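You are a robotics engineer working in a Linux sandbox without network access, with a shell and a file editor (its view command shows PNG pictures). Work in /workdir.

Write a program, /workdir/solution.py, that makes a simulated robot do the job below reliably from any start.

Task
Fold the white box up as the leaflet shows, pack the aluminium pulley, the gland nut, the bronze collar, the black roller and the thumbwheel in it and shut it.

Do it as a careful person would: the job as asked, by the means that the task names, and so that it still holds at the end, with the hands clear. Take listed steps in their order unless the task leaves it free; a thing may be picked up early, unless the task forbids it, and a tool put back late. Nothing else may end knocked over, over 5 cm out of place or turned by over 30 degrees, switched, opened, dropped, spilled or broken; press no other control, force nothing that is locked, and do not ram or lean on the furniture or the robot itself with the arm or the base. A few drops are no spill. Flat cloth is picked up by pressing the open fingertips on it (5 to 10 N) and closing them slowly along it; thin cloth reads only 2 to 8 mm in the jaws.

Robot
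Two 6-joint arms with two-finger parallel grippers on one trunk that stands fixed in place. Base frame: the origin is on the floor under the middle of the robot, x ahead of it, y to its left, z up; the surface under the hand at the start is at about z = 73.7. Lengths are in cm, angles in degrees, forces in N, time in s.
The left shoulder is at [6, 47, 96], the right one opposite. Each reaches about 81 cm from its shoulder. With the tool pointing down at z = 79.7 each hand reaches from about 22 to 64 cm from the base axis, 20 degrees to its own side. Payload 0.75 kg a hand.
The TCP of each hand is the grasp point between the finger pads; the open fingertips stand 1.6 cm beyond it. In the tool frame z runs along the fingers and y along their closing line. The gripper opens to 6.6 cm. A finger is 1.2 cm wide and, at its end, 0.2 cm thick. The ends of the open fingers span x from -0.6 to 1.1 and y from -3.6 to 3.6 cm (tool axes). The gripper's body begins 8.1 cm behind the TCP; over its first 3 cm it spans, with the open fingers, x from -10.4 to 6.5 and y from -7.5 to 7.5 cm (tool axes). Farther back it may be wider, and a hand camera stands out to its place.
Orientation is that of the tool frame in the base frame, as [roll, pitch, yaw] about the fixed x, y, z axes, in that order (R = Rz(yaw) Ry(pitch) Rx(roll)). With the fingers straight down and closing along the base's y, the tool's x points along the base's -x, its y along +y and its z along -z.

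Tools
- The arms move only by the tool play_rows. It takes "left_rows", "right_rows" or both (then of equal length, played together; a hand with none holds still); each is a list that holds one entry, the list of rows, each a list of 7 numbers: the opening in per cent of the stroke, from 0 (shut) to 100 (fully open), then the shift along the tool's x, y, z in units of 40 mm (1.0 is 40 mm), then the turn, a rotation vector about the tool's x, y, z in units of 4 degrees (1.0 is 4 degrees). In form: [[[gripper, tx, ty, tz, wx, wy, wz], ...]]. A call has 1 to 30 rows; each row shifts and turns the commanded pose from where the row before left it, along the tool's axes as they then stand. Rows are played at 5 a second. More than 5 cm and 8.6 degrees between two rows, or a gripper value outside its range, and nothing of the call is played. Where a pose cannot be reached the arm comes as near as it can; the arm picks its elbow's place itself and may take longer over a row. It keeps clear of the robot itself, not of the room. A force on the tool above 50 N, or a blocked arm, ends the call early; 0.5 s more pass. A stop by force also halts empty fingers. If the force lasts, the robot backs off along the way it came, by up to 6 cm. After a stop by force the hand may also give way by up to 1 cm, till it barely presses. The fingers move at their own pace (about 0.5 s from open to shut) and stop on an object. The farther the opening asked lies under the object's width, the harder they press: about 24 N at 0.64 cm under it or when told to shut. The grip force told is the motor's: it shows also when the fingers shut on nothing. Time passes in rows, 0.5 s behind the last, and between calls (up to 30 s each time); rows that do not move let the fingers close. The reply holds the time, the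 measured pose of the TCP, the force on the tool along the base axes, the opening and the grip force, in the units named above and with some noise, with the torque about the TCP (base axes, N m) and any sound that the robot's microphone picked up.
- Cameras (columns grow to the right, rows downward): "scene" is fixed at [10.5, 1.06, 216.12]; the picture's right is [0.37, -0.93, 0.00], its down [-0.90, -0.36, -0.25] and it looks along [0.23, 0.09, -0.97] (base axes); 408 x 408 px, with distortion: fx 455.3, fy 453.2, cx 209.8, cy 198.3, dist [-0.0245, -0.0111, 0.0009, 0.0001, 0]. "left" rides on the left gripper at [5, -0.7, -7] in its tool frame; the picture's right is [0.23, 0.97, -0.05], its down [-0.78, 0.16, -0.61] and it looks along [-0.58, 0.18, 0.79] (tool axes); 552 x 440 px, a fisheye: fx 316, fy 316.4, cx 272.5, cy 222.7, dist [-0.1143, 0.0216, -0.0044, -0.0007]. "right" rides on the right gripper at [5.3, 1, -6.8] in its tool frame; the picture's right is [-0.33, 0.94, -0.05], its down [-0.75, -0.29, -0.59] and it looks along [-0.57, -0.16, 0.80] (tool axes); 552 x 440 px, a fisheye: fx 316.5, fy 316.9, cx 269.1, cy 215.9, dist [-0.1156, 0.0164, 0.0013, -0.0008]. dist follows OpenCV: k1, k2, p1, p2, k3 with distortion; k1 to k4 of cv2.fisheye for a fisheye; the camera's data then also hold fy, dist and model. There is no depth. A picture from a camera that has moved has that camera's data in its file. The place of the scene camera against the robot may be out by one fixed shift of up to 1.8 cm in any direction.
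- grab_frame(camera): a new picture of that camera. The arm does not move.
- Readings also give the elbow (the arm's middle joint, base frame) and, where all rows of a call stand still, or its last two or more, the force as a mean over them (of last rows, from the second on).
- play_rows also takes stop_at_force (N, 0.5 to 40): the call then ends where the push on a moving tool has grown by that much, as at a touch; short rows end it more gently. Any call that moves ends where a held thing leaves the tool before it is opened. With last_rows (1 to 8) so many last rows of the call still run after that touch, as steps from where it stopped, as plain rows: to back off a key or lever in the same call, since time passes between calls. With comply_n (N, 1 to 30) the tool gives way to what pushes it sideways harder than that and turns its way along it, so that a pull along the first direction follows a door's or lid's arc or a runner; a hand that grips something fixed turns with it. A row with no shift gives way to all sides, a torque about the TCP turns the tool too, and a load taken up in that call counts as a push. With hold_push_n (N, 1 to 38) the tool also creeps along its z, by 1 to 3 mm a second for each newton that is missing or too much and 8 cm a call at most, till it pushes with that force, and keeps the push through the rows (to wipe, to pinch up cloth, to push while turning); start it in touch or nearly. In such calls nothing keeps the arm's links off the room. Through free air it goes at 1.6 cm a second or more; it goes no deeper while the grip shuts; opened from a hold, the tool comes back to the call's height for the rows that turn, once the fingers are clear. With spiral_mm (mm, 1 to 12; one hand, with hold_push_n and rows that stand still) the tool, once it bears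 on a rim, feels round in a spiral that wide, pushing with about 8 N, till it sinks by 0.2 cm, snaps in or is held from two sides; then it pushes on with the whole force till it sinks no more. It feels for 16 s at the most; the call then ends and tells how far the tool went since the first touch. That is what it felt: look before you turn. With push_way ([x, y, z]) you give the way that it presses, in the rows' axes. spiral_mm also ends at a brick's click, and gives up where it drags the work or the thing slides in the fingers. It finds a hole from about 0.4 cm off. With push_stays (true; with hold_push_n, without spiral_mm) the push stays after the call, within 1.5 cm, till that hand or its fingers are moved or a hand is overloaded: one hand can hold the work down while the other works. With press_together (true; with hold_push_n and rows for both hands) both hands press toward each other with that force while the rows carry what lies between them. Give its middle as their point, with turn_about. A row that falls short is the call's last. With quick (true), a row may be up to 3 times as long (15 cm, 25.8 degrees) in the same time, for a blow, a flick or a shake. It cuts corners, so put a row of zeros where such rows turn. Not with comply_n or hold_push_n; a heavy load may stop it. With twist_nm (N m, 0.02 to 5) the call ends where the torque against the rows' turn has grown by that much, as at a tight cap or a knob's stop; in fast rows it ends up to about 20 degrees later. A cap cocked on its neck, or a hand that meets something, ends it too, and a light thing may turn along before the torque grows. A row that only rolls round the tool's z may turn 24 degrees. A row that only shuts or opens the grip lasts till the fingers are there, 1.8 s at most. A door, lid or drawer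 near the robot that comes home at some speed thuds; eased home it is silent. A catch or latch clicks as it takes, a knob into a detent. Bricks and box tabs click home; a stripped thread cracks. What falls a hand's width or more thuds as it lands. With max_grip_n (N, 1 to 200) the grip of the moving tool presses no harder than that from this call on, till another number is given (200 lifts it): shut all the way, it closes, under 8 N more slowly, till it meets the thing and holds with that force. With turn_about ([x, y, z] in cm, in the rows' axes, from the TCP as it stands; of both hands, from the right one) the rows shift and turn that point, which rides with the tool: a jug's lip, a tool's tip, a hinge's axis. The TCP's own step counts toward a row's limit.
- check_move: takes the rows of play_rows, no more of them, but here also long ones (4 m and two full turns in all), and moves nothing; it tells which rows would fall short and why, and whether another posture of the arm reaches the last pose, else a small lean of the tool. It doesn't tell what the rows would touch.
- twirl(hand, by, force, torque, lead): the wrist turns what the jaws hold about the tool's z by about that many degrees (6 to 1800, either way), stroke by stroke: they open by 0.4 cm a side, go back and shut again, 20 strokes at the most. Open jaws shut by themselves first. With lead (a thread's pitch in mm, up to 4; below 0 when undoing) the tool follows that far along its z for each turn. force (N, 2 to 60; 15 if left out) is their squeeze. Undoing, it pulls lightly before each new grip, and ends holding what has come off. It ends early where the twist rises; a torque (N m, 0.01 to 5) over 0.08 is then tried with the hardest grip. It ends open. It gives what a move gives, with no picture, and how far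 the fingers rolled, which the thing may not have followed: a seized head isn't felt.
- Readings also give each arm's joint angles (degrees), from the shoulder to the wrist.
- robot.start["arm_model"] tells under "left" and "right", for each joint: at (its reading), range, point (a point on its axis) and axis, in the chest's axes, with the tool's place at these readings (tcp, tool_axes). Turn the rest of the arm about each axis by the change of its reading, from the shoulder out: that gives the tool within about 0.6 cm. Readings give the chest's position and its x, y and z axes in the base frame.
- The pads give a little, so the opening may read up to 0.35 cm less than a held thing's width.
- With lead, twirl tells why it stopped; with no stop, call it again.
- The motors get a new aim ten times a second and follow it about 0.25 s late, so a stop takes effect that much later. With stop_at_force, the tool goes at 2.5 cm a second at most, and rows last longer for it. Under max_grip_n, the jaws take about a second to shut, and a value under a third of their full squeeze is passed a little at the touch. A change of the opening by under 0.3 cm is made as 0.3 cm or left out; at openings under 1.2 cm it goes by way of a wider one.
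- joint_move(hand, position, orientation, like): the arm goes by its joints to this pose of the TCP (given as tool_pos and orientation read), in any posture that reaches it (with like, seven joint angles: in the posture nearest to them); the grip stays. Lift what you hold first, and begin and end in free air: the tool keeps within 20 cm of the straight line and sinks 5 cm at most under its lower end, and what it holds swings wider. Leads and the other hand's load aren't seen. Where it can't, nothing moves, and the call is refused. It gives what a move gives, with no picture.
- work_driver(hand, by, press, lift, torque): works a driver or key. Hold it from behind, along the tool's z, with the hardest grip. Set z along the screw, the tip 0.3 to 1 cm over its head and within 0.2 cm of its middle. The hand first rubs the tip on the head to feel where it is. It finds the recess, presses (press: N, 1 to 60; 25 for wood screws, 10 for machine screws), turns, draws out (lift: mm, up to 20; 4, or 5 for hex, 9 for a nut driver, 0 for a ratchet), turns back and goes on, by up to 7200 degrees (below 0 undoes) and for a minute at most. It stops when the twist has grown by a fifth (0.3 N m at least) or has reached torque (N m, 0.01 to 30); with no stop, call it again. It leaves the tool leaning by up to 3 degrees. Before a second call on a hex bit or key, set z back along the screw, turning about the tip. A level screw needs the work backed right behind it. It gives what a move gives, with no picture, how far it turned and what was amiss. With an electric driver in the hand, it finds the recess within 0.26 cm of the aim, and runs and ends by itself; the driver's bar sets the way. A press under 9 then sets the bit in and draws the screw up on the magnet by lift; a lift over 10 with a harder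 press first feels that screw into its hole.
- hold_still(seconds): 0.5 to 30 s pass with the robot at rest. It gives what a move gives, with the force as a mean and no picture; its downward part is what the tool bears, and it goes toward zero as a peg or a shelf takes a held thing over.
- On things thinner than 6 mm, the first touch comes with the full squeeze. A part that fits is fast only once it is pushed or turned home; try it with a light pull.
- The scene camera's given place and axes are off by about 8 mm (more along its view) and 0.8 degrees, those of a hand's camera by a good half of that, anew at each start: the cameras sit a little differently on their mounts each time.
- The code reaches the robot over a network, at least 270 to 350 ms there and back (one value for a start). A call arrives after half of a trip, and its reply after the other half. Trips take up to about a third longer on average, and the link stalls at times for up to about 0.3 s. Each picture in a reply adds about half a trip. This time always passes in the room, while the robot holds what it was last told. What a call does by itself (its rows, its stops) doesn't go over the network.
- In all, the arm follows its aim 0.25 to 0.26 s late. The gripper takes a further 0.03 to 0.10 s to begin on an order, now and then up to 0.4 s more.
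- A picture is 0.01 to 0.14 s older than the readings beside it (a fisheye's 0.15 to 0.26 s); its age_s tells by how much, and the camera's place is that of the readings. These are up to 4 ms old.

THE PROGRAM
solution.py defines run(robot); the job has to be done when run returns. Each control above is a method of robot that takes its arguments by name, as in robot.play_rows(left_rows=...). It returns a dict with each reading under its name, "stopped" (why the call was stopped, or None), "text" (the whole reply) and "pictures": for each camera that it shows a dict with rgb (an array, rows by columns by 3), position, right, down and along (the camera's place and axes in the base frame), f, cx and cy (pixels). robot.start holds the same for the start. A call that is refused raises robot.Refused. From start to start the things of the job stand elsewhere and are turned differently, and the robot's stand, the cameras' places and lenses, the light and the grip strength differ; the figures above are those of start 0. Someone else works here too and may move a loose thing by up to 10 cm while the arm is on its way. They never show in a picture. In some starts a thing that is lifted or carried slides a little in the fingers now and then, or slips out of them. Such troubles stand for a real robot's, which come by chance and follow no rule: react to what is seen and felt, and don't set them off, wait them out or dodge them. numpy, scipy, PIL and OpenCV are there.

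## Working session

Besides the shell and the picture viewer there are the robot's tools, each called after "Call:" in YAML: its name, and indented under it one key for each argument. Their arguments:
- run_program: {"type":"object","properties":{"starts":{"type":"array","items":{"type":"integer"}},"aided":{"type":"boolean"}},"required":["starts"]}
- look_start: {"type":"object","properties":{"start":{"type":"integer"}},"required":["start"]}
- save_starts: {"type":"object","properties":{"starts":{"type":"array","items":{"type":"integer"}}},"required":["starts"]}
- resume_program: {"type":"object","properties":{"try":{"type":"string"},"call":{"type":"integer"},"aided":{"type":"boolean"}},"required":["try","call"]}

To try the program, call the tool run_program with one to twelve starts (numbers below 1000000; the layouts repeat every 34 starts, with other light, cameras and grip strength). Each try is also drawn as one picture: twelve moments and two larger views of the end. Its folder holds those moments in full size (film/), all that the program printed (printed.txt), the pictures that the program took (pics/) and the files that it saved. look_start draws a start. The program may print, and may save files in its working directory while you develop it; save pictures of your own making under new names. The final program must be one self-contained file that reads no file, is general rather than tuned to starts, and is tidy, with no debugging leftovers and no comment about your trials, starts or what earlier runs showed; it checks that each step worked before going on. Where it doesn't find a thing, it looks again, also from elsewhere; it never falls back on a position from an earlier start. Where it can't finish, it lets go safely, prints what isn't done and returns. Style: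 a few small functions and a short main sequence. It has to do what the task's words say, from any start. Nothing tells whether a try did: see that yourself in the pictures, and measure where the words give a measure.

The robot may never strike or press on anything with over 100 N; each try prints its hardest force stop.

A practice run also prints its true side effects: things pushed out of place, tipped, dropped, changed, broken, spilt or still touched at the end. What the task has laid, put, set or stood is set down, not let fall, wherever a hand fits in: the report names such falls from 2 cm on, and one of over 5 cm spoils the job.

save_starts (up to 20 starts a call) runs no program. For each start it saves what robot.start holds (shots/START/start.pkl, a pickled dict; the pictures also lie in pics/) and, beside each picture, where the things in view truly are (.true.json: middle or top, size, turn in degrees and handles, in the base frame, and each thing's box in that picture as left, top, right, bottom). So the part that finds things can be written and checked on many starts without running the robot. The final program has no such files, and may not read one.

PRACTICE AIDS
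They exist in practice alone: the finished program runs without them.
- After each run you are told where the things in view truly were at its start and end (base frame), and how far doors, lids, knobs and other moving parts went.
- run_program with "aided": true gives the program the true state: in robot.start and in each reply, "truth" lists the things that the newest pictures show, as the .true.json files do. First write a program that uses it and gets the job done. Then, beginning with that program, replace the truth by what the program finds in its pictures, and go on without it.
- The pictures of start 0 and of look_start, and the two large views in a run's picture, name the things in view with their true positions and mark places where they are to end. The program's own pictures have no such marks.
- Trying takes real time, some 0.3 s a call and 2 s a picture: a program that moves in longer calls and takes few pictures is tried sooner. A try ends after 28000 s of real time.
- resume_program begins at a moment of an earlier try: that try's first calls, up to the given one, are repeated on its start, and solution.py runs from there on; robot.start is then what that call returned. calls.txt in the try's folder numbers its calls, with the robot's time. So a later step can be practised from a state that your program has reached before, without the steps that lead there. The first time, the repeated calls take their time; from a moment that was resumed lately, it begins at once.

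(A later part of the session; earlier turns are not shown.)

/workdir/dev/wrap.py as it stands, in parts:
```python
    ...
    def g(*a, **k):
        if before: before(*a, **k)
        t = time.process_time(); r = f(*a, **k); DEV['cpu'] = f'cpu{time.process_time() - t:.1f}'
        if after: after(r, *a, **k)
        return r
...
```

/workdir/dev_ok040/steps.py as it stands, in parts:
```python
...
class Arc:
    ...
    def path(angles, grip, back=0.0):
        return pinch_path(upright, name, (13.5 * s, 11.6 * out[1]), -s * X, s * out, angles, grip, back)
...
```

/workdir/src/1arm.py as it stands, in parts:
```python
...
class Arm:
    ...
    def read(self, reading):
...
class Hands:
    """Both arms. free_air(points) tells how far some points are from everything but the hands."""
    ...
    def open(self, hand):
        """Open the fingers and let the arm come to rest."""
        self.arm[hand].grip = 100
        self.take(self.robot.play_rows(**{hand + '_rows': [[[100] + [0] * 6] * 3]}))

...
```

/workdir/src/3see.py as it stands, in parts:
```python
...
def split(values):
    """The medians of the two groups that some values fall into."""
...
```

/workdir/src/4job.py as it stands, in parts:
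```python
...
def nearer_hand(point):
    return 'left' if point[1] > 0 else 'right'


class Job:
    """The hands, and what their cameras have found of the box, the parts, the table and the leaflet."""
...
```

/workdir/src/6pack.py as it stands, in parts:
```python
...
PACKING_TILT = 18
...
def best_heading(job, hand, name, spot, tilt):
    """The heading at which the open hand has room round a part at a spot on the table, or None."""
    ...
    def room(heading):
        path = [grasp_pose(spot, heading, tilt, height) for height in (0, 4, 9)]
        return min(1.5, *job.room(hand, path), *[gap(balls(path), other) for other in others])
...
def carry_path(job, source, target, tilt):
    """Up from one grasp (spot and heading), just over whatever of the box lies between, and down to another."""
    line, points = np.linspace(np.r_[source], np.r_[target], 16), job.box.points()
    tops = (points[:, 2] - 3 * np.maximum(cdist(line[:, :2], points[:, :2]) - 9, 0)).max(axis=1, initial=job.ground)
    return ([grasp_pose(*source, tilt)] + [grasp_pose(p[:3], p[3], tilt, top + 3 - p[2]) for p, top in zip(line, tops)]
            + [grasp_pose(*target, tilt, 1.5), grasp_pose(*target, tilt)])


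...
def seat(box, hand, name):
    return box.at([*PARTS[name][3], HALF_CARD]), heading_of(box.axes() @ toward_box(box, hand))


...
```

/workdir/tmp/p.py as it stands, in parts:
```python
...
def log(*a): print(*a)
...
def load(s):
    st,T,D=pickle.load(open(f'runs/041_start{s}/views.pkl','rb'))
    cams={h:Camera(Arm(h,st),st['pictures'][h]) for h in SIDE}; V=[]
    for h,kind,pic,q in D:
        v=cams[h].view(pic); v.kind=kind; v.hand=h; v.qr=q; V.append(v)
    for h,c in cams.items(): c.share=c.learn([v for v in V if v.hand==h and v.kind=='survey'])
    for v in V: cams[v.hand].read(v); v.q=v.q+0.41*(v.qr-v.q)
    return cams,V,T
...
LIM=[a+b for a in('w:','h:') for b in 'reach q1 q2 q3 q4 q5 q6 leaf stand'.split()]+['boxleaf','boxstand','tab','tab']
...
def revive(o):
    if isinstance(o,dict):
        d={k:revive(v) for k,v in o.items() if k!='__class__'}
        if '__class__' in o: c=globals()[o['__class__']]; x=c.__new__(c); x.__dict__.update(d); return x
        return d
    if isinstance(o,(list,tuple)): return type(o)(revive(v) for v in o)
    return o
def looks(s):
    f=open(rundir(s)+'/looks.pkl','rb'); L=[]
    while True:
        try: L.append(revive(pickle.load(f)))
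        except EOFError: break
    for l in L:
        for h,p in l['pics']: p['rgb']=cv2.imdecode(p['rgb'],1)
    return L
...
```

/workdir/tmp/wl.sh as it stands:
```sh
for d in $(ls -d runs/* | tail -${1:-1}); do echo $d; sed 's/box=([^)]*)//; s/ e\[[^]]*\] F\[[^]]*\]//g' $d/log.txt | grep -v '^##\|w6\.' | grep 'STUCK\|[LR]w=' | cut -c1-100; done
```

View /workdir/runs/113_start200/film.png

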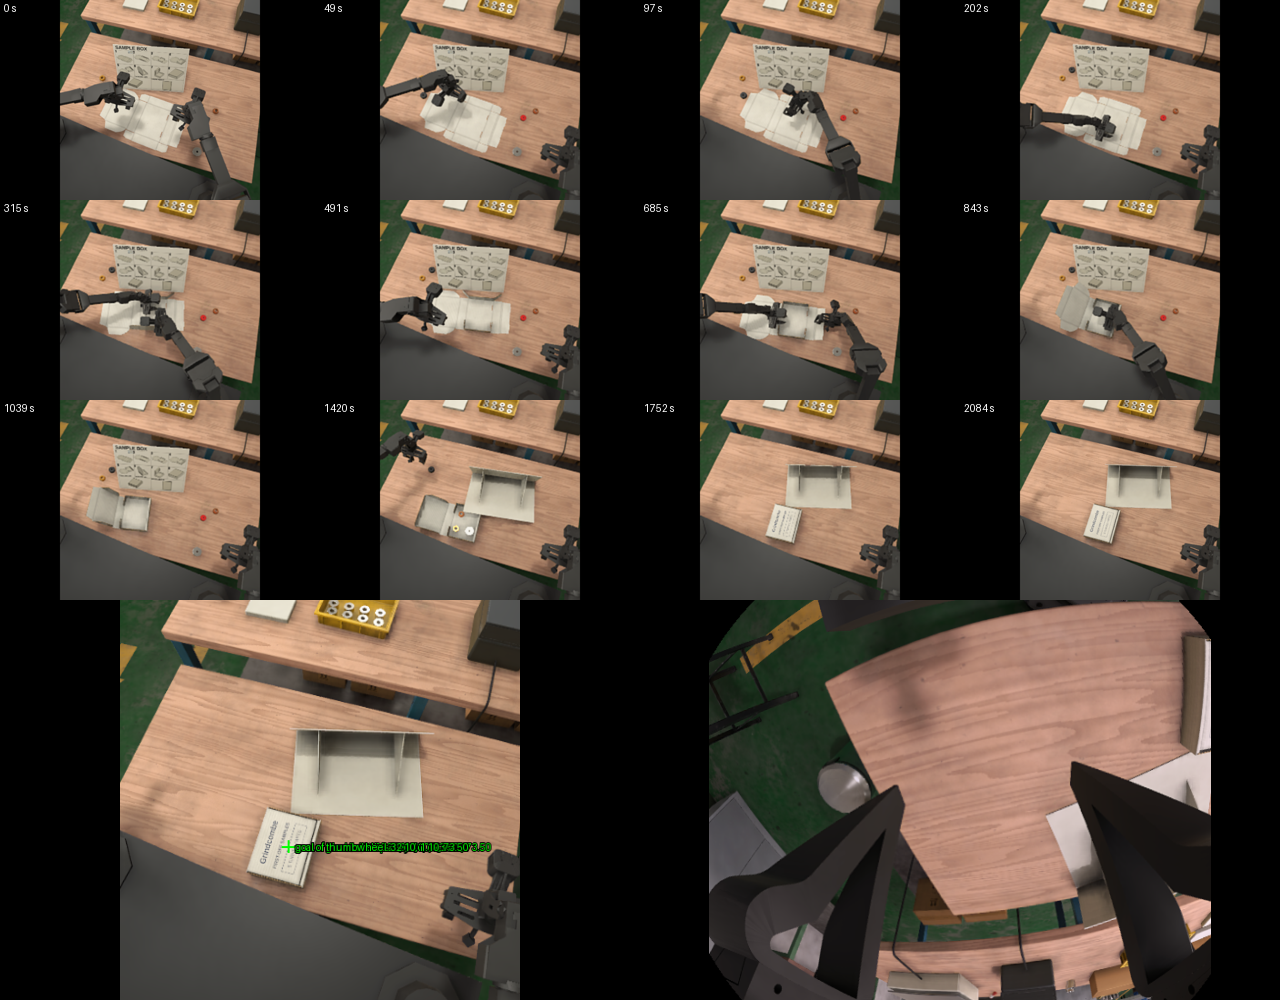

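```bash
cd /workdir; cat src/3see.py
```

```text
# ---- Seeing ----

# The robot's base plate reaches this far ahead and this high; only flat card passes under it.
STAND_EDGE, STAND_TOP = 17.8, 84
STAND = rim([(x, y, STAND_TOP - 1) for y, x in mirrored([(65, -30), (65, STAND_EDGE + 0.5)])])
CELL = 0.5
GRID = np.dstack(np.meshgrid(np.arange(0, 100, CELL), np.arange(-80, 80, CELL)))


def level(z, grid=GRID):
    return np.dstack([grid, np.full(grid.shape[:2], z)])


def blur(image, sigma):
    return cv2.GaussianBlur(image.astype(np.float32), (0, 0), sigma)


def disc(radius):
    return cv2.getStructuringElement(cv2.MORPH_ELLIPSE, (2 * radius + 1,) * 2)


def sample(image, pixels):
    return cv2.remap(image, pixels.astype(np.float32), None, cv2.INTER_LINEAR)


def fill(shape, polygons):
    mask = np.zeros(shape[:2], np.uint8)
    for polygon in polygons:
        cv2.fillPoly(mask, [np.round(polygon * 16).astype(np.int32)], 1, shift=4)
    return mask


def strokes(lines, step):
    """Short pieces, as pairs of points, spread along some lines."""
    return np.array([[a + (b - a) * t, a + (b - a) * (t + 0.01)] for a, b in np.array(lines, float)
                     for n in [int(np.linalg.norm(b - a) / step)] for t in (np.arange(n) + 0.5) / max(n, 1)])


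def split(values):
    """The medians of the two groups that some values fall into."""
    low, high = np.percentile(values, [5, 80])
    for _ in range(5):
        middle = (low + high) / 2
        low, high = np.median(values[values <= middle]), np.median(values[values >= middle])
    return low, high


class View:
    """A fisheye picture and where it was taken from."""

    def __init__(self, picture):
        self.rgb, self.place = blur(picture['rgb'], 0.7), np.array(picture['position'])
        self.axes = Rot.from_matrix(np.column_stack([picture[k] for k in ('right', 'down', 'along')])).as_matrix()
        self.focal, self.centre = (picture['f'], picture['fy']), (picture['cx'], picture['cy'])
        self.lens = [*picture['dist'][::-1], 1]
        self.light, self.grey = self.rgb[..., :2].max(axis=2) + 3, self.rgb[..., 2] + 3
        self.tint = np.log(self.light / self.grey)

    def pixels(self, points):
        p = (points - self.place) @ self.axes
        r = np.hypot(p[..., 0], p[..., 1]) + 1e-9
        t = np.minimum(np.arctan2(r, p[..., 2]), 1.4)
        return p[..., :2] * (t * np.polyval(self.lens, t * t) / r)[..., None] * self.focal + self.centre

    def silhouette(self, faces):
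        """The pixels that the white faces of the box cover."""
        faces = [points + HALF_CARD * normal * np.sign(normal @ (self.place - points[0])) for points, normal in faces]
        pixels = self.pixels(np.concatenate(faces))
        return fill(self.card.shape, np.split(pixels, np.cumsum([len(face) for face in faces])[:-1]))

    def edges(self, pieces, reach):
        """Which pieces of an outline have an edge near them, those edges' pixels, and their normals."""
        a, b = self.pixels(pieces).transpose(1, 0, 2)
        normal = (b - a)[:, ::-1] * [-1, 1] / (np.linalg.norm(b - a, axis=1)[:, None] + 1e-9)
        steps = np.arange(-reach - 2, reach + 2.1, 0.5)
        across = a[:, None] + normal[:, None] * steps[:, None]
        grey, card = sample(self.grey, across), sample(self.card, across)
        drop = np.maximum(grey[:, 3:-5] - grey[:, 5:-3], 0)
        score = drop * (card[:, :-8] > 0.3) * (card[:, 8:] < -0.3)
        weight = drop ** 2 * (np.abs(np.arange(drop.shape[1]) - score.argmax(axis=1)[:, None]) <= 3) + 1e-9
        found = score.max(axis=1) > 4
        return found, (a + normal * (weight @ steps[4:-4] / weight.sum(axis=1))[:, None])[found], normal[found]


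def align(views, arrange, values, reaches):
    """Fit the values with which arrange(values) lays an outline on the edges in the views."""
    for reach in reaches:
        pieces = arrange(values)
        edges = [view.edges(pieces, reach) for view in views]

        def misfit(x):
            points = arrange(x)[:, 0]
            return np.concatenate([np.sum((view.pixels(points[found]) - edge) * normal, axis=1)
                                   for view, (found, edge, normal) in zip(views, edges)])
        miss, unity = misfit(values), np.eye(len(values))
        slope, step = np.array([misfit(values + 0.001 * e) - miss for e in unity]) / 0.001, 0 * values
        for _ in range(8):
            weighted = slope / ((reach / 5) ** 2 + (miss + step @ slope) ** 2) / 2
            step = -np.linalg.solve(weighted @ slope.T + unity, weighted @ miss + values)
        values = values + step
    miss = misfit(values)
    DEV['miss'] = miss, edges  # dev
    return values, np.mean(np.abs(np.append(miss, 9)) < 1.5)


class Camera:
    """A hand's camera: how it sits behind the fingers, and what card and wood look like to it."""

    def __init__(self, arm, picture):
        self.arm, self.mount = arm, View(picture)
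        tip, R = arm.pose()
        self.given = self.mount.place, self.mount.axes = (self.mount.place - tip) @ R, R.T @ self.mount.axes
        self.aim = unit(self.mount.axes @ [0, -sind(35), cosd(35)] - 1.5 * unit(self.mount.place))

    def view(self, picture):
        view = View(picture)
        R = view.axes @ self.given[1].T
        view.camera, view.q = self, solve_joints(self.arm.hand, view.place - R @ self.given[0], R)
        return view

    def learn(self, views):
        """The open fingers are what stays dark in most of the views."""
        brightest = np.percentile([view.light for view in views], 75, axis=0).astype(np.float32)
        dark, bright = split(brightest[::4, ::4])
        fingers = np.sign(0.6 * dark + 0.4 * bright - brightest)
        self.clear = cv2.erode((fingers < 0).astype(np.float32), disc(3))
        self.bright = bright
        lit = np.concatenate([np.dstack([view.rgb, view.tint])[view.light > 0.5 * bright][::7] for view in views])
        self.card, self.wood = split(lit[:, 3])
        self.wood_rgb = np.median(lit[np.abs(lit[:, 3] - self.wood) < 0.05, :3], axis=0)
        corner, edge = np.array([0.49, self.arm.width / 2, 0]), -0.98 * X
        lines = np.array([[corner + [0.54, 1.36, -2.7], corner + 0.19 * Y], [corner, corner + edge],
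                          [corner + edge, corner + edge + [-1.62, 0.45, -4.5]]])
        pieces = strokes(np.r_[lines, lines[:, ::-1] * [1, -1, 1]], 0.15)
        self.mount.grey, self.mount.card = -brightest, fingers

        def arrange(x):
            self.mount.place, self.mount.axes = self.given[0] + 0.4 * x[:3], rotmat(0.006 * x[3:]) @ self.given[1]
            return pieces
        return align([self.mount], arrange, np.zeros(6), (25, 20, 12, 8, 4, 3))[1]

    def locate(self, view):
        """Put a view where the calibrated arm held the camera."""
        tip, R = self.arm.pose(view.q)
        view.place, view.axes = tip + R @ self.mount.place, R @ self.mount.axes

    def read(self, view):
        """Mark each pixel from 1 (card) through 0 (unknown) to -1 (something else), and the card's dark cut edges."""
        self.locate(view)
        clear = self.clear * (1 - fill(self.clear.shape, [view.pixels(STAND)]))
        white = np.clip(((self.card + self.wood) / 2 - view.tint) * 4 / (self.wood - self.card), -1, 1)
        lit = np.clip((view.light / self.bright - np.where(white > 0, 0.35, 0.15)) * 10, 0, 1)
        view.card = (white * lit * clear).astype(np.float32)
        darker = 1 - view.light / cv2.morphologyEx(view.light, cv2.MORPH_CLOSE, disc(4))
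        view.cut = blur(np.clip(darker / 0.15 - 0.6, 0, 1) * clear, 1.5)
        return view


def match(maps, shape, border, yaws, leeway):
    """The place (x, y, yaw) at which a shape lies on card and its border off card in some maps of the table."""
    best = []
    for yaw in yaws:
        inner, outer = (fill((161, 161), [np.array(p) @ turn(Z, yaw)[:2, :2].T / CELL + 80]) for p in (shape, border))
        template = 2.0 * inner - cv2.dilate(inner, disc(6)) * outer
        score = sum(cv2.dilate(s, disc(leeway)) + 0.2 * s for s in (cv2.filter2D(m, -1, template, borderType=0) for m in maps))
        best.append((score.max(), *GRID.reshape(-1, 2)[score.argmax()], yaw))
    return max(best)[1:]


def find_blank(views, height):
    maps = [np.minimum(sample(view.card, view.pixels(level(height))), GRID[..., 0] < 66) for view in views]
    x, y, yaw = match(maps, OUTLINE, mirrored([(40, -40), (40, 40)]), np.radians(np.arange(-90, 270, 6)), 6)
    return Box([x, y, height], yaw)


def calibrate(arms, views, box, errors, reaches):
    """Fit both arms' errors and the blank's place to the blank's outline in the views."""
    outline = np.array([(x, y, HALF_CARD) for x, y in OUTLINE])
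    pieces, middle, yaw = strokes(list(zip(outline, np.roll(outline, -1, axis=0))), 0.4), box.middle, box.yaw

    def arrange(x):
        box.middle, box.yaw = middle + 5 * x[:3], yaw + 0.2 * x[3]
        for arm, own in zip(arms, x[4:].reshape(2, -1)):
            arm.adjust(own)
        for view in views:
            view.camera.locate(view)
        return box.middle + pieces @ turn(Z, box.yaw).T
    values, share = align(views, arrange, np.r_[np.zeros(4), errors], reaches)
    log('   share', share, np.sum([e[0].sum() for e in DEV['miss'][1]]))  # dev
    if share < 0.75:
        arrange(0 * values)
        raise Unseen('the flat box is not to be seen')
    return values[4:]


class Leaflet:
    """The leaflet's stand, which the hands and the box keep clear of."""

    def __init__(self, views, box):
        ground = level(box.middle[2])
        card = sum(sample(view.card * (1 - view.silhouette(box.faces())), view.pixels(ground)) for view in views)
        x, y, yaw = match([np.clip(card, -1, 1)], mirrored([(2, -21), (2, 21)]), [(-5, -24), (2, -24), (2, 24), (-5, 24)],
                          np.radians(np.arange(-70, 71, 2)), 0)
        self.axes = turn(Z, yaw)
        self.foot = [x, y, box.middle[2]] - 2 * self.axes[:, 0]

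    def gap(self, points):
        x, y, z = ((points - self.foot) @ self.axes).T
        beyond = np.array([0.45 * z - 0.89 * x, np.abs(y) - 21, z - 27])
        return np.linalg.norm(np.maximum(beyond, 0), axis=0) + np.minimum(beyond.max(axis=0), 0)

    def mask(self, view):
        corners = [(x, y, z) for x, z in ((-0.7, 0), (13, 28), (21, 0)) for y in np.linspace(-22, 22, 5)]
        hull = cv2.convexHull(view.pixels(self.foot + corners @ self.axes.T).astype(np.float32))
        return fill(view.card.shape, [hull[:, 0]])


def mosaic(views, points, show):
    """The mean of show(colours) over the views, on a level grid of points; colours are logarithms against the wood."""
    total, weights = 0, 0.05
    for view in views:
        pixels, away = view.pixels(points), np.linalg.norm(points - view.place, axis=2)
        weight = sample(view.camera.clear, pixels) * (40 * (view.place[2] - points[0, 0, 2]) / away ** 2) ** 3
        total = total + weight[..., None] * show(np.log((sample(view.rgb, pixels) + 10) / (view.camera.wood_rgb + 10)))
        weights = weights + weight[..., None]
    return total / weights


class Area:
    """The convex piece of ground that some points span."""

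    def __init__(self, points):
        self.sides = ConvexHull(points[:, :2]).equations

    def inside(self, points):
        return -(np.array(points)[:, :2] @ self.sides[:, :2].T + self.sides[:, 2]).max(axis=1)


def find_table(views, box):
    r, g, b = mosaic(views, level(box.middle[2]), lambda colours: colours + 1).transpose(2, 0, 1) - 1
    wood = (np.abs(r - g) < 0.12) & (np.abs(g - b) < 0.2) & (g > -0.6) & (GRID[..., 0] < 85)
    return Area(GRID[cv2.morphologyEx(wood.astype(np.uint8), cv2.MORPH_OPEN, disc(8)) > 0])


# For each part: the radii of its top face's rim and of its hole, its colour against the wood, and its seat in the box.
PARTS = {
    'aluminium pulley': (2.52, 0.5, (0, 0.2, 0.45), (-4.3, -3.5)),
    'gland nut': (1.75, 0.82, (0, 0, -0.3), (-4.8, 4.3)),
    'bronze collar': (1.35, 0.9, (0, -0.25, -0.35), (4.9, 4.3)),
    'black roller': (2.07, 0.37, (-0.8, -0.6, -0.3), (4.6, -3.7)),
    'thumbwheel': (1.77, 0.35, (0, -1, -0.9), (0.3, 0.7)),
}
PART_HEIGHT = 1.8


def with_edges(colours):
    """Colours followed by their edges, which are vectors at twice the edge's direction."""
    dy, dx = np.gradient(colours, axis=(0, 1))
    edges = np.sum((dx + 1j * dy) ** 2, axis=2)
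    edges /= cv2.dilate(np.abs(edges), disc(1)) + 0.005
    return np.dstack([colours, edges.real, edges.imag])


def find_parts(views, middle, span, least):
    """Where the parts' rims, holes, flat faces and colours show within a span round a point of the ground."""
    x, y = np.meshgrid(*[np.arange(-s - 3, s + 3, 0.15) for s in span])
    points = middle + level(PART_HEIGHT, np.dstack([x, y]))
    picture, offsets = mosaic(views, points, with_edges), np.add.outer(*np.outer([1j, 1], np.arange(-20, 21) * 0.15)) + 1e-9

    def ring(radius):
        weight = np.exp(-((np.abs(offsets) - radius) / 0.12) ** 2)
        return weight / weight.sum()

    def roundness(radius):
        kernel = ring(radius) * offsets / offsets.conj()
        return np.maximum(cv2.filter2D(picture[..., 3], -1, kernel.real) + cv2.filter2D(picture[..., 4], -1, kernel.imag), 0)

    def score(outer, hole, colour, _):
        off = cv2.filter2D(picture[..., :3], -1, ring((outer + hole) / 2)) - colour
        unlike = 2 * off.var(axis=2) + 0.3 * off.mean(axis=2) ** 2 + 2 * (off[..., 0] - off[..., 1]) ** 2
        stepped = roundness((outer + hole) / 2) if outer - hole > 0.6 else 0
        return np.cbrt(roundness(outer) ** 2 * roundness(hole)) / (1 + unlike + 10 * stepped ** 2)
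    scores, found = np.array([score(*part) for part in PARTS.values()]), {}
    DEV['scores'] = scores.copy(), points, roundness  # dev
    while scores.max() > least:
        k, i, j = np.unravel_index(scores.argmax(), scores.shape)
        found[list(PARTS)[k]] = points[i, j] - PART_HEIGHT * Z
        scores[k] = scores[:, np.hypot(x - x[i, j], y - y[i, j]) < 3] = 0
    return found


def track(views, leaflet, box, loose=(), doubtful=()):
    """The box moved, and its loose panels turned, till its silhouettes cover the most card and the least else."""
    cards = [view.card * (1 - leaflet.mask(view)) for view in views]
    names = list(dict.fromkeys([*doubtful, *loose]))
    place, angles = box.place(), np.array([box.fold[name] for name in names])

    def posed(x):
        return box.moved(place + x[:3] * [1, 1, 0.06], zip(names, angles + 8 * x[3:]))

    @functools.cache
    def score(*x):
        trial = posed(np.array(x))
        faces, cuts = list(trial.faces()), trial.cuts()
        return sum(card[view.silhouette(faces) > 0].sum() + 25 * sample(view.cut, view.pixels(cuts[None])).sum()
                   for view, card in zip(views, cards)) - 10 * np.abs(x).sum()

    def best(x, way, steps):
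        return max((x + step * way for step in [0, *steps]), key=lambda x: score(*x))
    ways = list(np.eye(3 + len(names)))
    ways += [ways[3 + names.index(PANELS[name][0])] - 1.25 * way for name, way in zip(names, ways[3:]) if PANELS[name][0] in names]
    x = 0 * ways[0]
    for step in [2] * 3 + [1, 1, 0.5, 0.5, 0.25, 0.25, 0.25, 0.125, 0.125, 0.0625, 0.0625]:
        for i, way in enumerate(ways):
            if step == 2 and 3 <= i < 3 + len(doubtful):
                x = best(x, way, (np.arange(-48, 113, 4) - angles[i - 3]) / 8 - x[i])
            x = best(x, way, [-step, step] if step < 2 else [-4, -2, 2, 4])
    return posed(x), score(*x)
```

```bash
cd /workdir; sed 's/box=([^)]*)//' runs/113_start200/log.txt | awk '{t=($1=="##"||$1=="###")?$2:$1; if (t+0>0) T=t+0} T>=1030&&T<=1430{print}' | grep '^##\|STUCK\|way\|room' | cut -c1-150; ls runs/113_start200/pics | wc -l; cat dev/wrap.py | head -70
```

```text
## 1039 look p75 box[36.4 7.5 16.0] B=38 Lid=22 Fl=0 cpu0.3 
## 1049 glance p76 box[36.5 7.5 16.0] B=38 Lid=22 Fl=0 cpu0.1 
## 1095 look p78 box[36.5 7.5 15.5] B=8 Lid=24 Fl=75 cpu0.3 
## 1095 slide [33.3 -0.0 8.0] room 2.2
   grip room [ 2.    2.    2.    1.24  0.3  -0.63] ['right']
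## 1123 look p80 box[34.1 1.6 9.5] B=8 Lid=24 Fl=75 cpu0.3 
## 1123 slide [33.3 -0.0 7.8] room 2.2
   grip room [2. 2. 2. 2. 2. 2.] ['right']
## 1151 look p82 box[33.6 -0.0 7.8] B=8 Lid=24 Fl=75 cpu0.2 
### 1151 STEP PULLEY
## 1154 part pulley[29 -35] cpu0.1 
## 1154 move aluminium pulley right [29 -35 74] [30 -4 74] tilt 18
## 1190 look p85 box[33.5 -0.0 7.6] B=8 Lid=24 Fl=75 cpu0.2 
### 1190 STEP NUT
## 1194 part nut[50 39] cpu0.1 
## 1194 move gland nut left [51 39 74] [28 3 74] tilt 18
## 1231 look p88 box[33.4 -0.0 7.6] B=8 Lid=24 Fl=75 cpu0.2 
### 1231 STEP COLLAR
## 1235 part collar[56 -38] cpu0.1 
## 1235 move bronze collar right [57 -38 74] [38 5 74] tilt 18
## 1272 look p91 box[33.4 -0.0 7.6] B=10 Lid=21 Fl=75 cpu0.3 
### 1272 STEP ROLLER
## 1276 part roller[58 36] cpu0.1 
## 1276 move black roller left [59 36 74] [38 -3 74] tilt 18
   STUCK the black roller does not come down in its place
## 1320 look p94 box[33.7 -0.1 9.3] B=9 Lid=22 Fl=75 cpu0.4 
## 1324 part roller[59 36] cpu0.1 
## 1324 move black roller left [59 36 74] [39 -3 74] tilt 18
   STUCK the black roller does not come down in its place
## 1368 look p97 box[33.4 -0.1 8.8] B=9 Lid=23 Fl=75 cpu0.3 
## 1372 part roller[58 37] cpu0.1 
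## 1372 move black roller left [59 36 74] [39 -3 74] tilt 18
   STUCK the black roller does not come down in its place
## 1416 look p100 box[33.4 -0.1 8.8] B=9 Lid=23 Fl=75 cpu0.3 
## 1420 part roller[58 37] cpu0.1 
## 1420 move black roller left [59 37 74] [39 -3 74] tilt 18
290

import sys, time, traceback
def clock(): return f"{DEV['H'].reply['time_s']:.0f}" if 'H' in DEV else '0'
def true_names(box):
    a, b = ('near', 'far') if box.way > 0 else ('far', 'near')
    return {n.replace('lid wing', 'wing').replace('lid flap', 'flap').replace('left', a).replace('right', b): k for n, k in SHORT.items()}
def mine(p, yaw=0):
    t, m = DEV['frames']; d = m[2] - np.radians(t[3])
    return np.r_[m[:2] + turn(Z, d)[:2, :2] @ (np.array(p[:2]) - t[:2]), np.radians(yaw) + d]
def compare(job):
    b = DEV['box'] = job.box; o = 'box' + vec(b.place() * [1, 1, 57.3], 1)
    if 'frames' in DEV:
        e = b.place() - mine(TRUTH['box'], TRUTH['box'][3]); e[2] = (np.degrees(e[2]) + 180) % 360 - 180
        o += ' err' + vec(e, 1)
    return o + ' ' + ' '.join(f"{k}={b.fold[n]:.0f}" + (f"/{TRUTH[k]:.0f}" if k in TRUTH else '') for n, k in true_names(b).items()
                              if abs(b.fold[n] - TRUTH.get(k, b.fold[n])) > 7 or n in DEV.get('panels', ()) or n in ('back wall', 'lid') and b.fold[n])
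def wrap(owner, name, before=None, after=None):
    f = owner[name] if isinstance(owner, dict) else getattr(owner, name)
    def g(*a, **k):
        if before: before(*a, **k)
        t = time.process_time(); r = f(*a, **k); DEV['cpu'] = f'cpu{time.process_time() - t:.1f}'
        if after: after(r, *a, **k)
        return r
    if isinstance(owner, dict): owner[name] = g
    else: setattr(owner, name, g)
def dev_picture(self, hand):
    r = self.robot.grab_frame(camera=hand); truth(r); DEV['pic'] = DEV.get('pic', 0) + 1
    DEV.setdefault('pics', []).append((hand, r['pictures'][hand]))
    return r['pictures'][hand]
Job.picture = dev_picture
def save(kind, job, **more):
    if DEV.get('dry'): return
    state = {k: v for k, v in job.__dict__.items() if k not in ('robot', 'hands', 'camera')}
    pics = [(h, dict(p, rgb=cv2.imencode('.png', p['rgb'])[1])) for h, p in DEV.pop('pics', [])]
    with open('looks.pkl', 'ab') as f:
        pickle.dump(plain(dict(kind=kind, t=clock(), state=state, pics=pics, truth=dict(TRUTH), things={n: DEV[n] for n in PARTS if n in DEV}, frames=DEV.get('frames'), **more)), f)
def plain(o):
    if isinstance(o, dict): return {k: plain(v) for k, v in o.items()}
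    if isinstance(o, (list, tuple)): return type(o)(plain(v) for v in o)
    if type(o).__name__ in ('Box', 'Leaflet', 'Area', 'Camera', 'Arm', 'View'): return {'__class__': type(o).__name__, **plain({k: v for k, v in o.__dict__.items() if not (type(o).__name__ == 'View' and np.ndim(v) > 1 and len(v) > 9)})}
    return o
def after_survey(r, job, *a):
    if 'box' in TRUTH:
        truth(job.robot.grab_frame(camera='scene')); DEV['frames'] = TRUTH['box'], job.box.place()
    log('##', clock(), 'survey', compare(job), TRUTH.get('box'), f'z {job.box.middle[2]:.2f} rms {np.median(np.abs(DEV.get("miss", [[0]])[0])):.2f}', 'leaf', vec(job.leaflet.foot, 0), DEV['cpu'], *[part(job, n) for n in job.parts])
    save('survey', job, camera=job.camera)
def part(job, n):
    return n.split()[-1] + vec(job.parts[n][:2], 0) + ('e' + vec(job.parts[n][:2] - mine(DEV[n]['centre'])[:2], 1) if 'frames' in DEV and n in DEV else '')
def before_look(job, *a, **k): DEV['before'] = job.box.moved(job.box.place()); DEV['quiet'] = 1
def after_look(kind):
    def f(r, job, *a, **k):
        DEV['quiet'] = DEV.get('dry'); log('##', clock(), kind, f"p{DEV.get('pic')}", compare(job), DEV['cpu'], DEV.pop('note', '')); save(kind, job, before=DEV['before'], args=a)
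    return f
def after_part(r, job, n, *a):
    log('##', clock(), 'part', part(job, n) if n in job.parts else n, DEV['cpu'], DEV.pop('note', '')); save('part', job, name=n)
def before_step(job, attempt, step, *a):
    DEV['panels'] = [n for n in step.result if 'ear' not in n or 'ear' in step.name]
    if not attempt: log('###', clock(), 'STEP', step.name)
G = globals()
wrap(Job, 'survey', lambda job, *a: DEV.update(quiet=1), after_survey)
wrap(Job, 'look', before_look, after_look('look'))
wrap(Job, 'glance', before_look, after_look('glance'))
wrap(Job, 'find_part', None, after_part)
wrap(G, 'fold', before_step)
wrap(G, 'pack', lambda job, attempt, name: attempt or log('###', clock(), 'STEP', name.split()[-1].upper()))
wrap(G, 'slide_box', lambda job, place: log('##', clock(), 'slide', vec(place * [1, 1, 57.3], 1), f"room {DEV['room'].min():.1f}"))
wrap(G, 'move_part', lambda job, hand, name, path: log('##', clock(), 'move', name, hand, vec(path[0]['tip'], 0), vec(path[-1]['tip'], 0), f"tilt {np.degrees(np.arccos(-path[0]['R'][2, 2])):.0f}"))
real_run = run
def run(robot):
    truth(robot.start)
```

```bash
cd /workdir; grep '###\|STUCK' runs/113_start193/log.txt | cut -c1-80 | tr '\n' ';' | sed 's/   STUCK the left hand holds nothing/X/g'; echo; grep -B3 STUCK runs/113_start195/log.txt | cut -c1-150
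```

```text
### 125 STEP far side;### 244 STEP near side;### 333 STEP near front ear;X;X;X;X;X;X;X;X;X;X;X;X;X;X;X;X;X;X;### 784 STEP near back ear;### 865 STEP far back ear;### 946 STEP far front ear;### 1022 STEP front wall;### 1133 STEP back wall;### 1232 STEP far wing;### 1290 STEP near wing;### 1348 STEP flap;### 1431 STEP PULLEY;### 1472 STEP NUT;### 1513 STEP COLLAR;### 1555 STEP ROLLER;### 1593 STEP THUMBWHEEL;### 1634 STEP lid;### 1697 END;
333 r[-3.9 -2.5 3.3] e[0.06 0.00 0.11] F[-7 -8 4] w6.5  
335 r[-3.1 -2.5 1.9] e[0.06 0.07 0.14] F[-7 -8 4] w6.5  
340 r[-8.4 -2.4 11.1] e[0.03 0.09 0.12] F[2 1 -5] w6.5  
   STUCK the near side has not come up
```

```bash
cd /workdir; sed 's/box=([^)]*)//' runs/113_start200/log.txt | awk '{t=($1=="##"||$1=="###")?$2:$1; if (t+0>0) T=t+0} T>=1272&&T<=1310{print}' | cut -c1-150; grep survey runs/113_start200/log.txt | cut -c1-200; echo; sed 's/box=([^)]*)//' runs/113_start193/log.txt | awk '{t=($1=="##"||$1=="###")?$2:$1; if (t+0>0) T=t+0} T>=333&&T<=400{print}' | cut -c1-150; grep '^##' runs/113_start193/log.txt | awk '$2>400&&$2<790' | grep -v ' part ' | cut -c1-90
```

```text
## 1272 look p91 box[33.4 -0.0 7.6] B=10 Lid=21 Fl=75 cpu0.3 
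### 1272 STEP ROLLER
1274 l[23.5 32.6 19.3] e[-0.14 0.26 0.51] F[-13 3 -2] w6.6  
1276  
## 1276 part roller[58 36] cpu0.1 
## 1276 move black roller left [59 36 74] [38 -3 74] tilt 18
1278 l[30.1 32.0 10.4] e[0.42 -0.35 1.04] F[2 -1 4] w6.6  
1280 l[29.9 32.5 0.5] e[0.19 0.12 0.17] F[-11 3 4] w6.6  
1282  
1289 l[6.2 -1.5 8.7] e[1.25 2.61 8.06] F[-9 11 1] w3.9  
1292 l[5.4 -6.4 6.1] e[1.09 -2.35 5.46] F[-11 17 32] w3.9  
1293 l[4.4 -4.2 7.9] e[-0.19 -0.23 -0.72] F[9 -11 -4] w3.9  
1300 l[29.0 31.3 3.5] e[-0.53 -1.25 3.12] F[-10 2 3] w3.9  
1301 l[30.0 32.5 0.6] e[0.28 0.09 0.26] F[-12 2 4] w3.9  
1303 l[30.2 32.5 0.5] e[0.47 0.16 0.14] F[-3 0 3] w6.5  
   STUCK the black roller does not come down in its place
1305 l[27.3 33.5 9.7] e[0.37 -0.07 -0.26] F[12 -2 -5] w6.5  
1307 l[0.8 44.2 31.0] e[0.36 -0.13 0.23] F[6 -2 4] w6.5  
## 116 survey box[35.9 -3.8 0.9]  None z 73.22 rms 0.41 leaf [55 5 73] cpu6.1 thumbwheel[49 -32] pulley[29 -35] roller[40 33] nut[50 39] collar[56 -38]

## 333 look p35 box[38.9 -8.1 29.0] Ls=90 Lfe=-40 Lbe=-40 cpu0.2 
### 333 STEP near front ear
## 333 slide [37.6 -4.2 24.2] room 2.2
   grip room [2. 2. 2. 2. 2. 2.] ['right']
336 r[-10.3 -3.7 12.4] e[-0.02 -0.25 0.22] F[-7 -7 0] w6.6  
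339 r[-10.2 -3.6 3.0] e[-0.02 -0.08 -0.11] F[2 1 3] w0.2  
341 r[-9.6 1.2 3.1] e[0.06 -0.16 -0.04] F[-6 -8 2] w0.2  
345 r[-9.5 1.5 12.2] e[0.02 0.13 0.08] F[-0 -1 -6] w6.6  
## 360 look p37 box[37.6 -3.9 24.2] Lfe=-40 cpu0.2 
363 l[-4.1 38.7 19.3] e[0.38 -0.20 0.41] F[2 -1 5] w6.6  
364  
## 364 part nut[23 31] cpu0.1 
## 364 move gland nut left [23 31 74] [44 54 74] tilt 18
368 l[3.0 34.9 20.5] e[0.10 -0.18 0.15] F[4 -4 2] w6.6  
370 l[1.0 37.6 9.7] e[0.47 -0.20 0.38] F[2 -0 3] w6.6  
372 l[0.7 38.0 3.9] e[0.05 0.02 3.51] F[1 -1 4] w6.6   left hand out of reach, approached as far as the arm can: row 4 (row 4: the arm would meet the 
374  
   STUCK the left hand holds nothing
376 l[0.6 38.1 3.8] e[-0.06 0.13 3.47] F[-1 -1 1] w6.6  
378 l[1.2 40.3 13.5] e[-0.36 0.01 -0.33] F[-2 -0 -6] w6.6  
381 l[10.8 47.6 30.1] e[-0.07 -0.12 -0.35] F[-1 -1 -5] w6.6  
383 l[-4.1 38.6 19.3] e[0.28 -0.23 0.39] F[4 -2 3] w6.6  
384  
## 384 part nut[23 31] cpu0.1 
## 384 move gland nut left [23 31 74] [44 54 74] tilt 18
388 l[3.0 34.8 20.6] e[0.19 -0.23 0.25] F[3 -4 2] w6.6  
390 l[1.0 37.7 9.7] e[0.47 -0.16 0.36] F[2 0 4] w6.6  
392 l[0.8 38.1 3.5] e[0.12 0.13 3.11] F[3 -2 4] w6.6   left hand out of reach, approached as far as the arm can: row 4 (row 4: the arm would meet the 
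394 l[0.7 38.2 3.4] e[-0.02 0.19 3.00] F[0 -1 0] w0.0  
   STUCK the left hand holds nothing
396  
398 l[1.2 40.2 13.1] e[-0.29 -0.07 -0.33] F[-2 -0 -6] w6.6  
400 l[10.8 47.6 30.1] e[-0.06 -0.14 -0.34] F[-0 -1 -8] w6.6  
## 404 move gland nut left [23 31 74] [44 54 74] tilt 18
## 423 move gland nut left [23 31 74] [44 54 74] tilt 18
## 443 move gland nut left [23 31 74] [44 54 74] tilt 18
## 463 move gland nut left [23 31 74] [44 54 74] tilt 18
## 483 move gland nut left [23 31 74] [44 54 74] tilt 18
## 512 look p46 box[37.7 -4.0 24.2] Lfe=-42 cpu0.9 
## 517 move gland nut left [23 31 74] [44 54 74] tilt 18
## 537 move gland nut left [23 31 74] [44 54 74] tilt 18
## 556 move gland nut left [23 31 74] [44 54 74] tilt 18
## 576 move gland nut left [23 31 74] [44 54 74] tilt 18
## 595 move gland nut left [23 31 74] [44 54 74] tilt 18
## 615 move gland nut left [23 31 74] [44 54 74] tilt 18
## 635 move gland nut left [23 31 74] [44 54 74] tilt 18
## 664 look p55 box[37.7 -4.0 24.2] Lfe=-42 cpu0.8 
## 669 move gland nut left [23 31 74] [44 54 74] tilt 18
## 688 move gland nut left [23 31 74] [44 54 74] tilt 18
## 708 move gland nut left [23 31 74] [44 54 74] tilt 18
## 743 glance p59 box[37.8 -4.1 24.2] Lfe=-42 cpu0.1 
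## 784 look p61 box[37.6 -4.1 23.8] Lfe=85 cpu0.2 
### 784 STEP near back ear
## 784 slide [41.1 -3.5 9.1] room 2.2
```

```bash
cd /workdir; ls runs/113_start200/pics | grep png | sed -n '86,96p'; cat tmp/ends2.py; cat dry.sh; cat dev/dry.py | head -80
```

```text
545_left.png
557_left.png
561_right.png
571_left.png
575_right.png
584_left.png
588_right.png
593_right.png
605_left.png
609_right.png
613_left.png
exec(open('/workdir/tmp/p.py').read())
ims=[]
for d in sorted(glob.glob(f'runs/{sys.argv[1]}_start*')):
    P=sorted(glob.glob(d+'/pics/*.png'),key=lambda p:int(os.path.basename(p).split('_')[0]))
    for p in (P[-4],P[-1]):
        im=cv2.imread(p)[0:260,106:446].copy(); cv2.putText(im,d[-3:],(5,20),0,.7,(0,255,255),2); ims.append(im[...,::-1])
sheet(ims,4)
#!/bin/bash
cd /workdir; for s in ${@:-1 7 9 10 13 14 17 23 29 30 31 33}; do echo $s; done | OMP_NUM_THREADS=1 xargs -P 4 -I{} sh -c 'python dev/dry.py {} > tmp/dry{}.txt 2>&1'
for s in ${@:-1 7 9 10 13 14 17 23 29 30 31 33}; do awk -v s=$s 'BEGIN{printf "%s", s} /STEP/{printf " %s%s%s:", substr($4,1,1), substr($5,1,1), substr($6,1,1)} /slide/{printf "s"; if($NF<1) printf "%s", $NF} / move /{printf "m"} /STUCK|CRASH|Error/{printf "(%s)", substr($0,9,50)} /END/{printf " %s", $2} END{print ""}' tmp/dry$s.txt; done
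import sys
exec(open('/workdir/tmp/p.py').read())
LAY={s:fake(s) for s in (list(map(int,sys.argv[1:])) or STARTS)}
class Dry:
    class Refused(Exception): pass
    def __init__(s,n):
        s.start=pickle.load(open(f'/workdir/shots/{n if n<100 else 1}/start.pkl','rb')); s.start.pop('truth',0); s.q={h:np.radians(np.delete(s.start[h+'_joint angles'],2)) for h in SIDE}; s.t=0; s.calls=0; s.pics=0; s.w=dict.fromkeys(SIDE,6.6)
    def rep(s):
        r=dict(s.start); r['time_s']=s.t; r['text']='left_'; s.calls+=1
        for h,q in s.q.items():
            p,R=chain(h,q)[2:]; r[h+'_tool_pos']=p-R@TIP; r[h+'_orientation']=Rot.from_matrix(R).as_euler('xyz',degrees=True); r[h+'_joint angles']=np.degrees(np.insert(q,2,0)); r[h+'_width']=s.w[h]
        return r
    def joint_move(s,hand,position,orientation,like):
        R=Rot.from_euler('xyz',orientation,degrees=True).as_matrix(); q=solve_joints(hand,position+R@TIP,R); q=q+gravity_torque(hand,q)/STIFFNESS
        job=DEV.get('job')
        if job:
            path=[dict(zip(('tip','R'),chain(hand,a)[2:])) for a in np.linspace(s.q[hand],q,14)]; o=balls([dict(zip(('tip','R'),chain(OTHER[hand],s.q[OTHER[hand]])[2:]))])
            g=np.array([(gap(B,(job.box.points(),0)),(job.leaflet.gap(B[0])-B[1]).min(),gap(B,o)) for B in map(lambda t:balls([t]),path)])
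            if g.min()<1: log('   swing',hand,vec(path[0]['tip'],0),vec(path[-1]['tip'],0),'box/leaf/other',vec(g.min(axis=0),1),g.argmin(axis=0))
        s.q[hand]=q; s.t+=2; return s.rep()
    def play_rows(s,**k):
        for h in s.q:
            if h+'_rows' in k:
                rows=k[h+'_rows'][0]; assert 0<len(rows)<=30; s.q[h]=DEV['H'].arm[h].aim; s.w[h]=max(rows[-1][0]*.066,DEV.get('held',.2)); n=len(rows)
        s.t+=.9+n/5; return s.rep()
    def grab_frame(s,camera): s.pics+=1; return s.start
def survey(job,*a):
    job.__dict__.update({k:v for k,v in LAY[S].__dict__.items() if k not in('hands','camera')}); DEV['job']=job; DEV['real']=dict(job.parts)
    job.survey_views()
    for h in SIDE: print('close',len([job.snap(h,to) for to in job.close_poses(h)])); job.hands.park(h)
Job.survey=survey; Camera.read=lambda s,v:v
track=lambda views,leaflet,box,*a:(box,0)
find_parts=lambda views,middle,span,least:{n:p for n,p in DEV['real'].items() if np.all(np.abs(p-middle)[:2]<span)}
exec(open('dev/wrap.py').read())
wrap(G,'move_part',lambda job,hand,name,path:DEV.update(held=2*PARTS[name][0]),lambda r,job,hand,name,path:(DEV.update(held=.2),DEV['real'].update({name:np.r_[path[-1]['tip'][:2],job.ground]})))
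wrap(G,'latch_inner_wall',lambda job:DEV.update(held=.8),lambda r,job:(DEV.update(held=.2),setattr(job.hands,'clicks',job.hands.clicks+2)))
real_over=fold_over; fold_over=lambda *a:real_over(*a)+10
def log(*a):
    a=' '.join(map(str,a))
    if not any(w in a for w in(' look ',' glance ',' part ')): print(a)
for S in LAY:
    DEV.clear(); DEV.update(dry=1,quiet=1); print('=====',S); d=Dry(S); run(d); print('calls',d.calls,'pics',d.pics)
```

```bash
cd /workdir; grep 'out of reach' runs/113_start193/log.txt | head -1 | cut -c60-400; echo; echo "runs with out of reach:"; grep -c 'out of reach' runs/{063,064,066,101,113}_*/log.txt | grep -v ':0'; grep -h 'out of reach' runs/{063,064,066,101}_*/log.txt | cut -c1-250 | head; cat tmp/p.py | head -70; python - <<'E'
import cv2,numpy as np
P=['571_left','575_right','584_left','588_right']
import glob,os
A=sorted(glob.glob('/workdir/runs/113_start200/pics/*.png'),key=lambda p:int(os.path.basename(p).split('_')[0]))
print(len(A),[os.path.basename(a) for a in A[90:98]])
ims=[cv2.resize(cv2.imread(a),None,fx=.55,fy=.55) for a in A[92:97]]
cv2.imwrite('/workdir/tmp/v.png',np.hstack(ims))
E
```

```text
 hand out of reach, approached as far as the arm can: row 4 (row 4: the arm would meet the robot's body; short by 1.3 cm and 0

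runs with out of reach:
runs/113_start193/log.txt:16
import pickle,sys,time,glob,os
os.chdir('/workdir')
for f in sorted(glob.glob('src/[1-9]*.py'))+['dev/devlog.py']: exec(compile(open(f).read(),f,'exec'))
def log(*a): print(*a)
STARTS=[1,7,9,10,13,14,17,23,29,30,31,33]
def load(s):
    st,T,D=pickle.load(open(f'runs/041_start{s}/views.pkl','rb'))
    cams={h:Camera(Arm(h,st),st['pictures'][h]) for h in SIDE}; V=[]
    for h,kind,pic,q in D:
        v=cams[h].view(pic); v.kind=kind; v.hand=h; v.qr=q; V.append(v)
    for h,c in cams.items(): c.share=c.learn([v for v in V if v.hand==h and v.kind=='survey'])
    for v in V: cams[v.hand].read(v); v.q=v.q+0.41*(v.qr-v.q)
    return cams,V,T
def grey(a,lo=-1,hi=1): return np.clip((a-lo)/(hi-lo)*255,0,255).astype(np.uint8)
def sheet(ims,n,name='tmp/v.png'):
    ims=list(ims); ims+=[ims[0]*0]*(-len(ims)%n); im=np.vstack([np.hstack(ims[i:i+n]) for i in range(0,len(ims),n)])
    cv2.imwrite(name,im[...,::-1] if im.ndim==3 else im)
def loadcal(s):
    cams,V,T=load(s); box,C=pickle.load(open(f'tmp/cal{s}.pkl','rb'))
    for c,e in zip(cams.values(),C.reshape(2,-1)): c.arm.adjust(e)
    for v in V: v.camera.locate(v)
    return cams,V,T,box
def truepos(T,box,n):
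    b=T['white box']; return box.middle+turn(Z,box.yaw-np.radians(b['yaw']))@(np.array(T[n]['centre'])-b['centre'])

def fake(s):
    name=f'tmp/lay{s}.pkl'
    if not os.path.exists(name) and s>=100:
        run='054' if s<112 else '057' if s<124 else '063' if s<136 else None
        st=revive(pickle.load(open(rundir(f'{run}:{s}' if run else s)+'/looks.pkl','rb')))['state']
        pickle.dump({k:st[k] for k in ('box','leaflet','table','ground','parts')},open(name,'wb'))
    if not os.path.exists(name):
        cams,V,T,box=loadcal(s); S=[v for v in V if v.kind=='survey']; g=box.middle[2]-.15
        pickle.dump(dict(box=box,leaflet=Leaflet(S,box),table=find_table(S,box),ground=g,parts=find_parts(S,[48,0,g],(30,62),.2)),open(name,'wb'))
    job=Job.__new__(Job); job.__dict__.update(pickle.load(open(name,'rb')))
    if hasattr(job.table,'hull'): job.table=Area(job.table.hull[:,0].astype(float))
    class R: start=pickle.load(open(f'shots/{s if s<100 else 1}/start.pkl','rb'))
    job.hands=Hands(R,job.free_air); job.camera={h:Camera(a,R.start['pictures'][h]) for h,a in job.hands.arm.items()}
    return job
LIM=[a+b for a in('w:','h:') for b in 'reach q1 q2 q3 q4 q5 q6 leaf stand'.split()]+['boxleaf','boxstand','tab','tab']

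def rundir(s): return sorted(glob.glob(f'runs/*_start{s}'))[-1] if str(s).isdigit() else glob.glob('runs/%s_start%s'%tuple(s.split(':')))[0]
def revive(o):
    if isinstance(o,dict):
        d={k:revive(v) for k,v in o.items() if k!='__class__'}
        if '__class__' in o: c=globals()[o['__class__']]; x=c.__new__(c); x.__dict__.update(d); return x
        return d
    if isinstance(o,(list,tuple)): return type(o)(revive(v) for v in o)
    return o
def looks(s):
    f=open(rundir(s)+'/looks.pkl','rb'); L=[]
    while True:
        try: L.append(revive(pickle.load(f)))
        except EOFError: break
    for l in L:
        for h,p in l['pics']: p['rgb']=cv2.imdecode(p['rgb'],1)
    return L
def true_names(box):
    a, b = ('near', 'far') if box.way > 0 else ('far', 'near')
    return {n.replace('lid wing', 'wing').replace('lid flap', 'flap').replace('left', a).replace('right', b): k for n, k in SHORT.items()}
def resurvey(l):
    pics=list(l['pics']); job=Job.__new__(Job); job.camera=l['camera']
    class H: arm={h:c.arm for h,c in job.camera.items()}; park=staticmethod(lambda *a:0)
    job.hands=H
    for a in H.arm.values(): a.adjust(np.zeros(11))
    P={h:[p for g,p in pics if g==h][1:] for h in SIDE}
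    job.snap=lambda h,to: job.camera[h].view(P[h].pop(0)); job.close_poses=lambda h:[0]*len(P[h])
    job.survey(); return job
def session(s):
    L=looks(s); name=rundir(s)+'/job.pkl'
145 ['630_right.png', '634_right.png', '646_left.png', '650_right.png', '654_left.png', '669_left.png', '673_right.png', '677_left.png']
```

View /workdir/tmp/v.png

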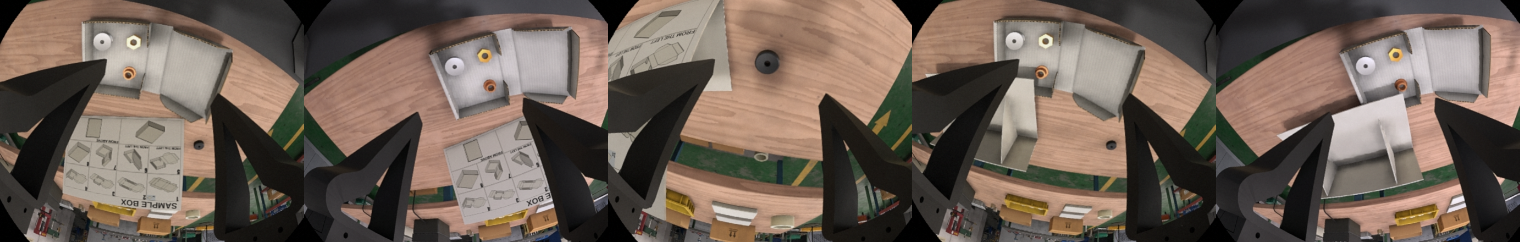

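```bash
cd /workdir; cat > tmp/carry.py <<'E'
exec(open('/workdir/tmp/p.py').read())
def states(d):
    name=d+'/states.pkl'
    if not os.path.exists(name):
        f=open(d+'/looks.pkl','rb'); L=[]
        while True:
            try: l=pickle.load(f)
            except EOFError: break
            L.append({k:l.get(k) for k in('kind','t','state','name')})
        pickle.dump(L,open(name,'wb'))
    return revive(pickle.load(open(name,'rb')))
class R0: start=pickle.load(open('shots/1/start.pkl','rb'))
def mkjob(st):
    job=Job.__new__(Job); job.__dict__.update(st); job.hands=Hands(R0,job.free_air); return job
def carries(runs):
  for run in runs:
    for d in sorted(glob.glob(f'runs/{run}_start*')):
        t0=[float(l.split()[1]) for l in open(d+'/log.txt') if 'STEP PULLEY' in l]
        if not t0: continue
        for l in states(d):
            if l['kind']=='part' and float(l['t'])>=t0[0]:
                yield d,l,mkjob(l['state'])
if __name__=='__main__' and sys.argv[0].endswith('carry.py'):
  n=0
  for d,l,job in carries(sys.argv[1:]):
    name=l['name']; spot=job.parts[name]; hand=nearer_hand(spot); h=best_heading(job,hand,name,spot,PACKING_TILT)
    if h is None: print(d,name,'none'); continue
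    try: path=carry_path(job,(spot,h),seat(job.box,hand,name),PACKING_TILT)
    except TypeError: path=carry_path(job,hand,(spot,h),seat(job.box,hand,name),PACKING_TILT)
    n+=1; r=job.room(hand,path); g=[job.room(hand,[to])[-2] for to in path]
    if min(g)<3 or min(r)<0.2: print(d[-12:],name[-6:],np.round((spot-job.leaflet.foot)@job.leaflet.axes)[:2],'leaf start %.1f min %.1f'%(g[0],min(g)),np.argmin(g),LIM[np.argmin(r)],round(min(r),1))
  print(n)
E
python tmp/carry.py 063 064 066 101 113
```

```text
runs/063_start135 gland nut none
runs/063_start135 gland nut none
runs/066_start147 black roller none
runs/066_start147 black roller none
runs/066_start149 black roller none
runs/066_start149 black roller none
runs/066_start150 thumbwheel none
runs/066_start150 thumbwheel none
runs/066_start152 black roller none
runs/066_start152 black roller none
runs/101_start184 thumbwheel none
runs/101_start184 thumbwheel none
runs/101_start186 black roller none
runs/101_start186 black roller none
113_start200 roller [13. 28.] leaf start 1.4 min -3.7 4 w:stand -3.7
113_start200 roller [13. 28.] leaf start 1.5 min -4.0 4 w:stand -4.0
113_start200 roller [13. 29.] leaf start 1.8 min -3.8 4 w:stand -3.8
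113_start200 roller [13. 29.] leaf start 1.8 min -3.9 4 w:stand -3.9
113_start200 roller [13. 29.] leaf start 2.0 min -3.9 4 w:stand -3.9
279
```

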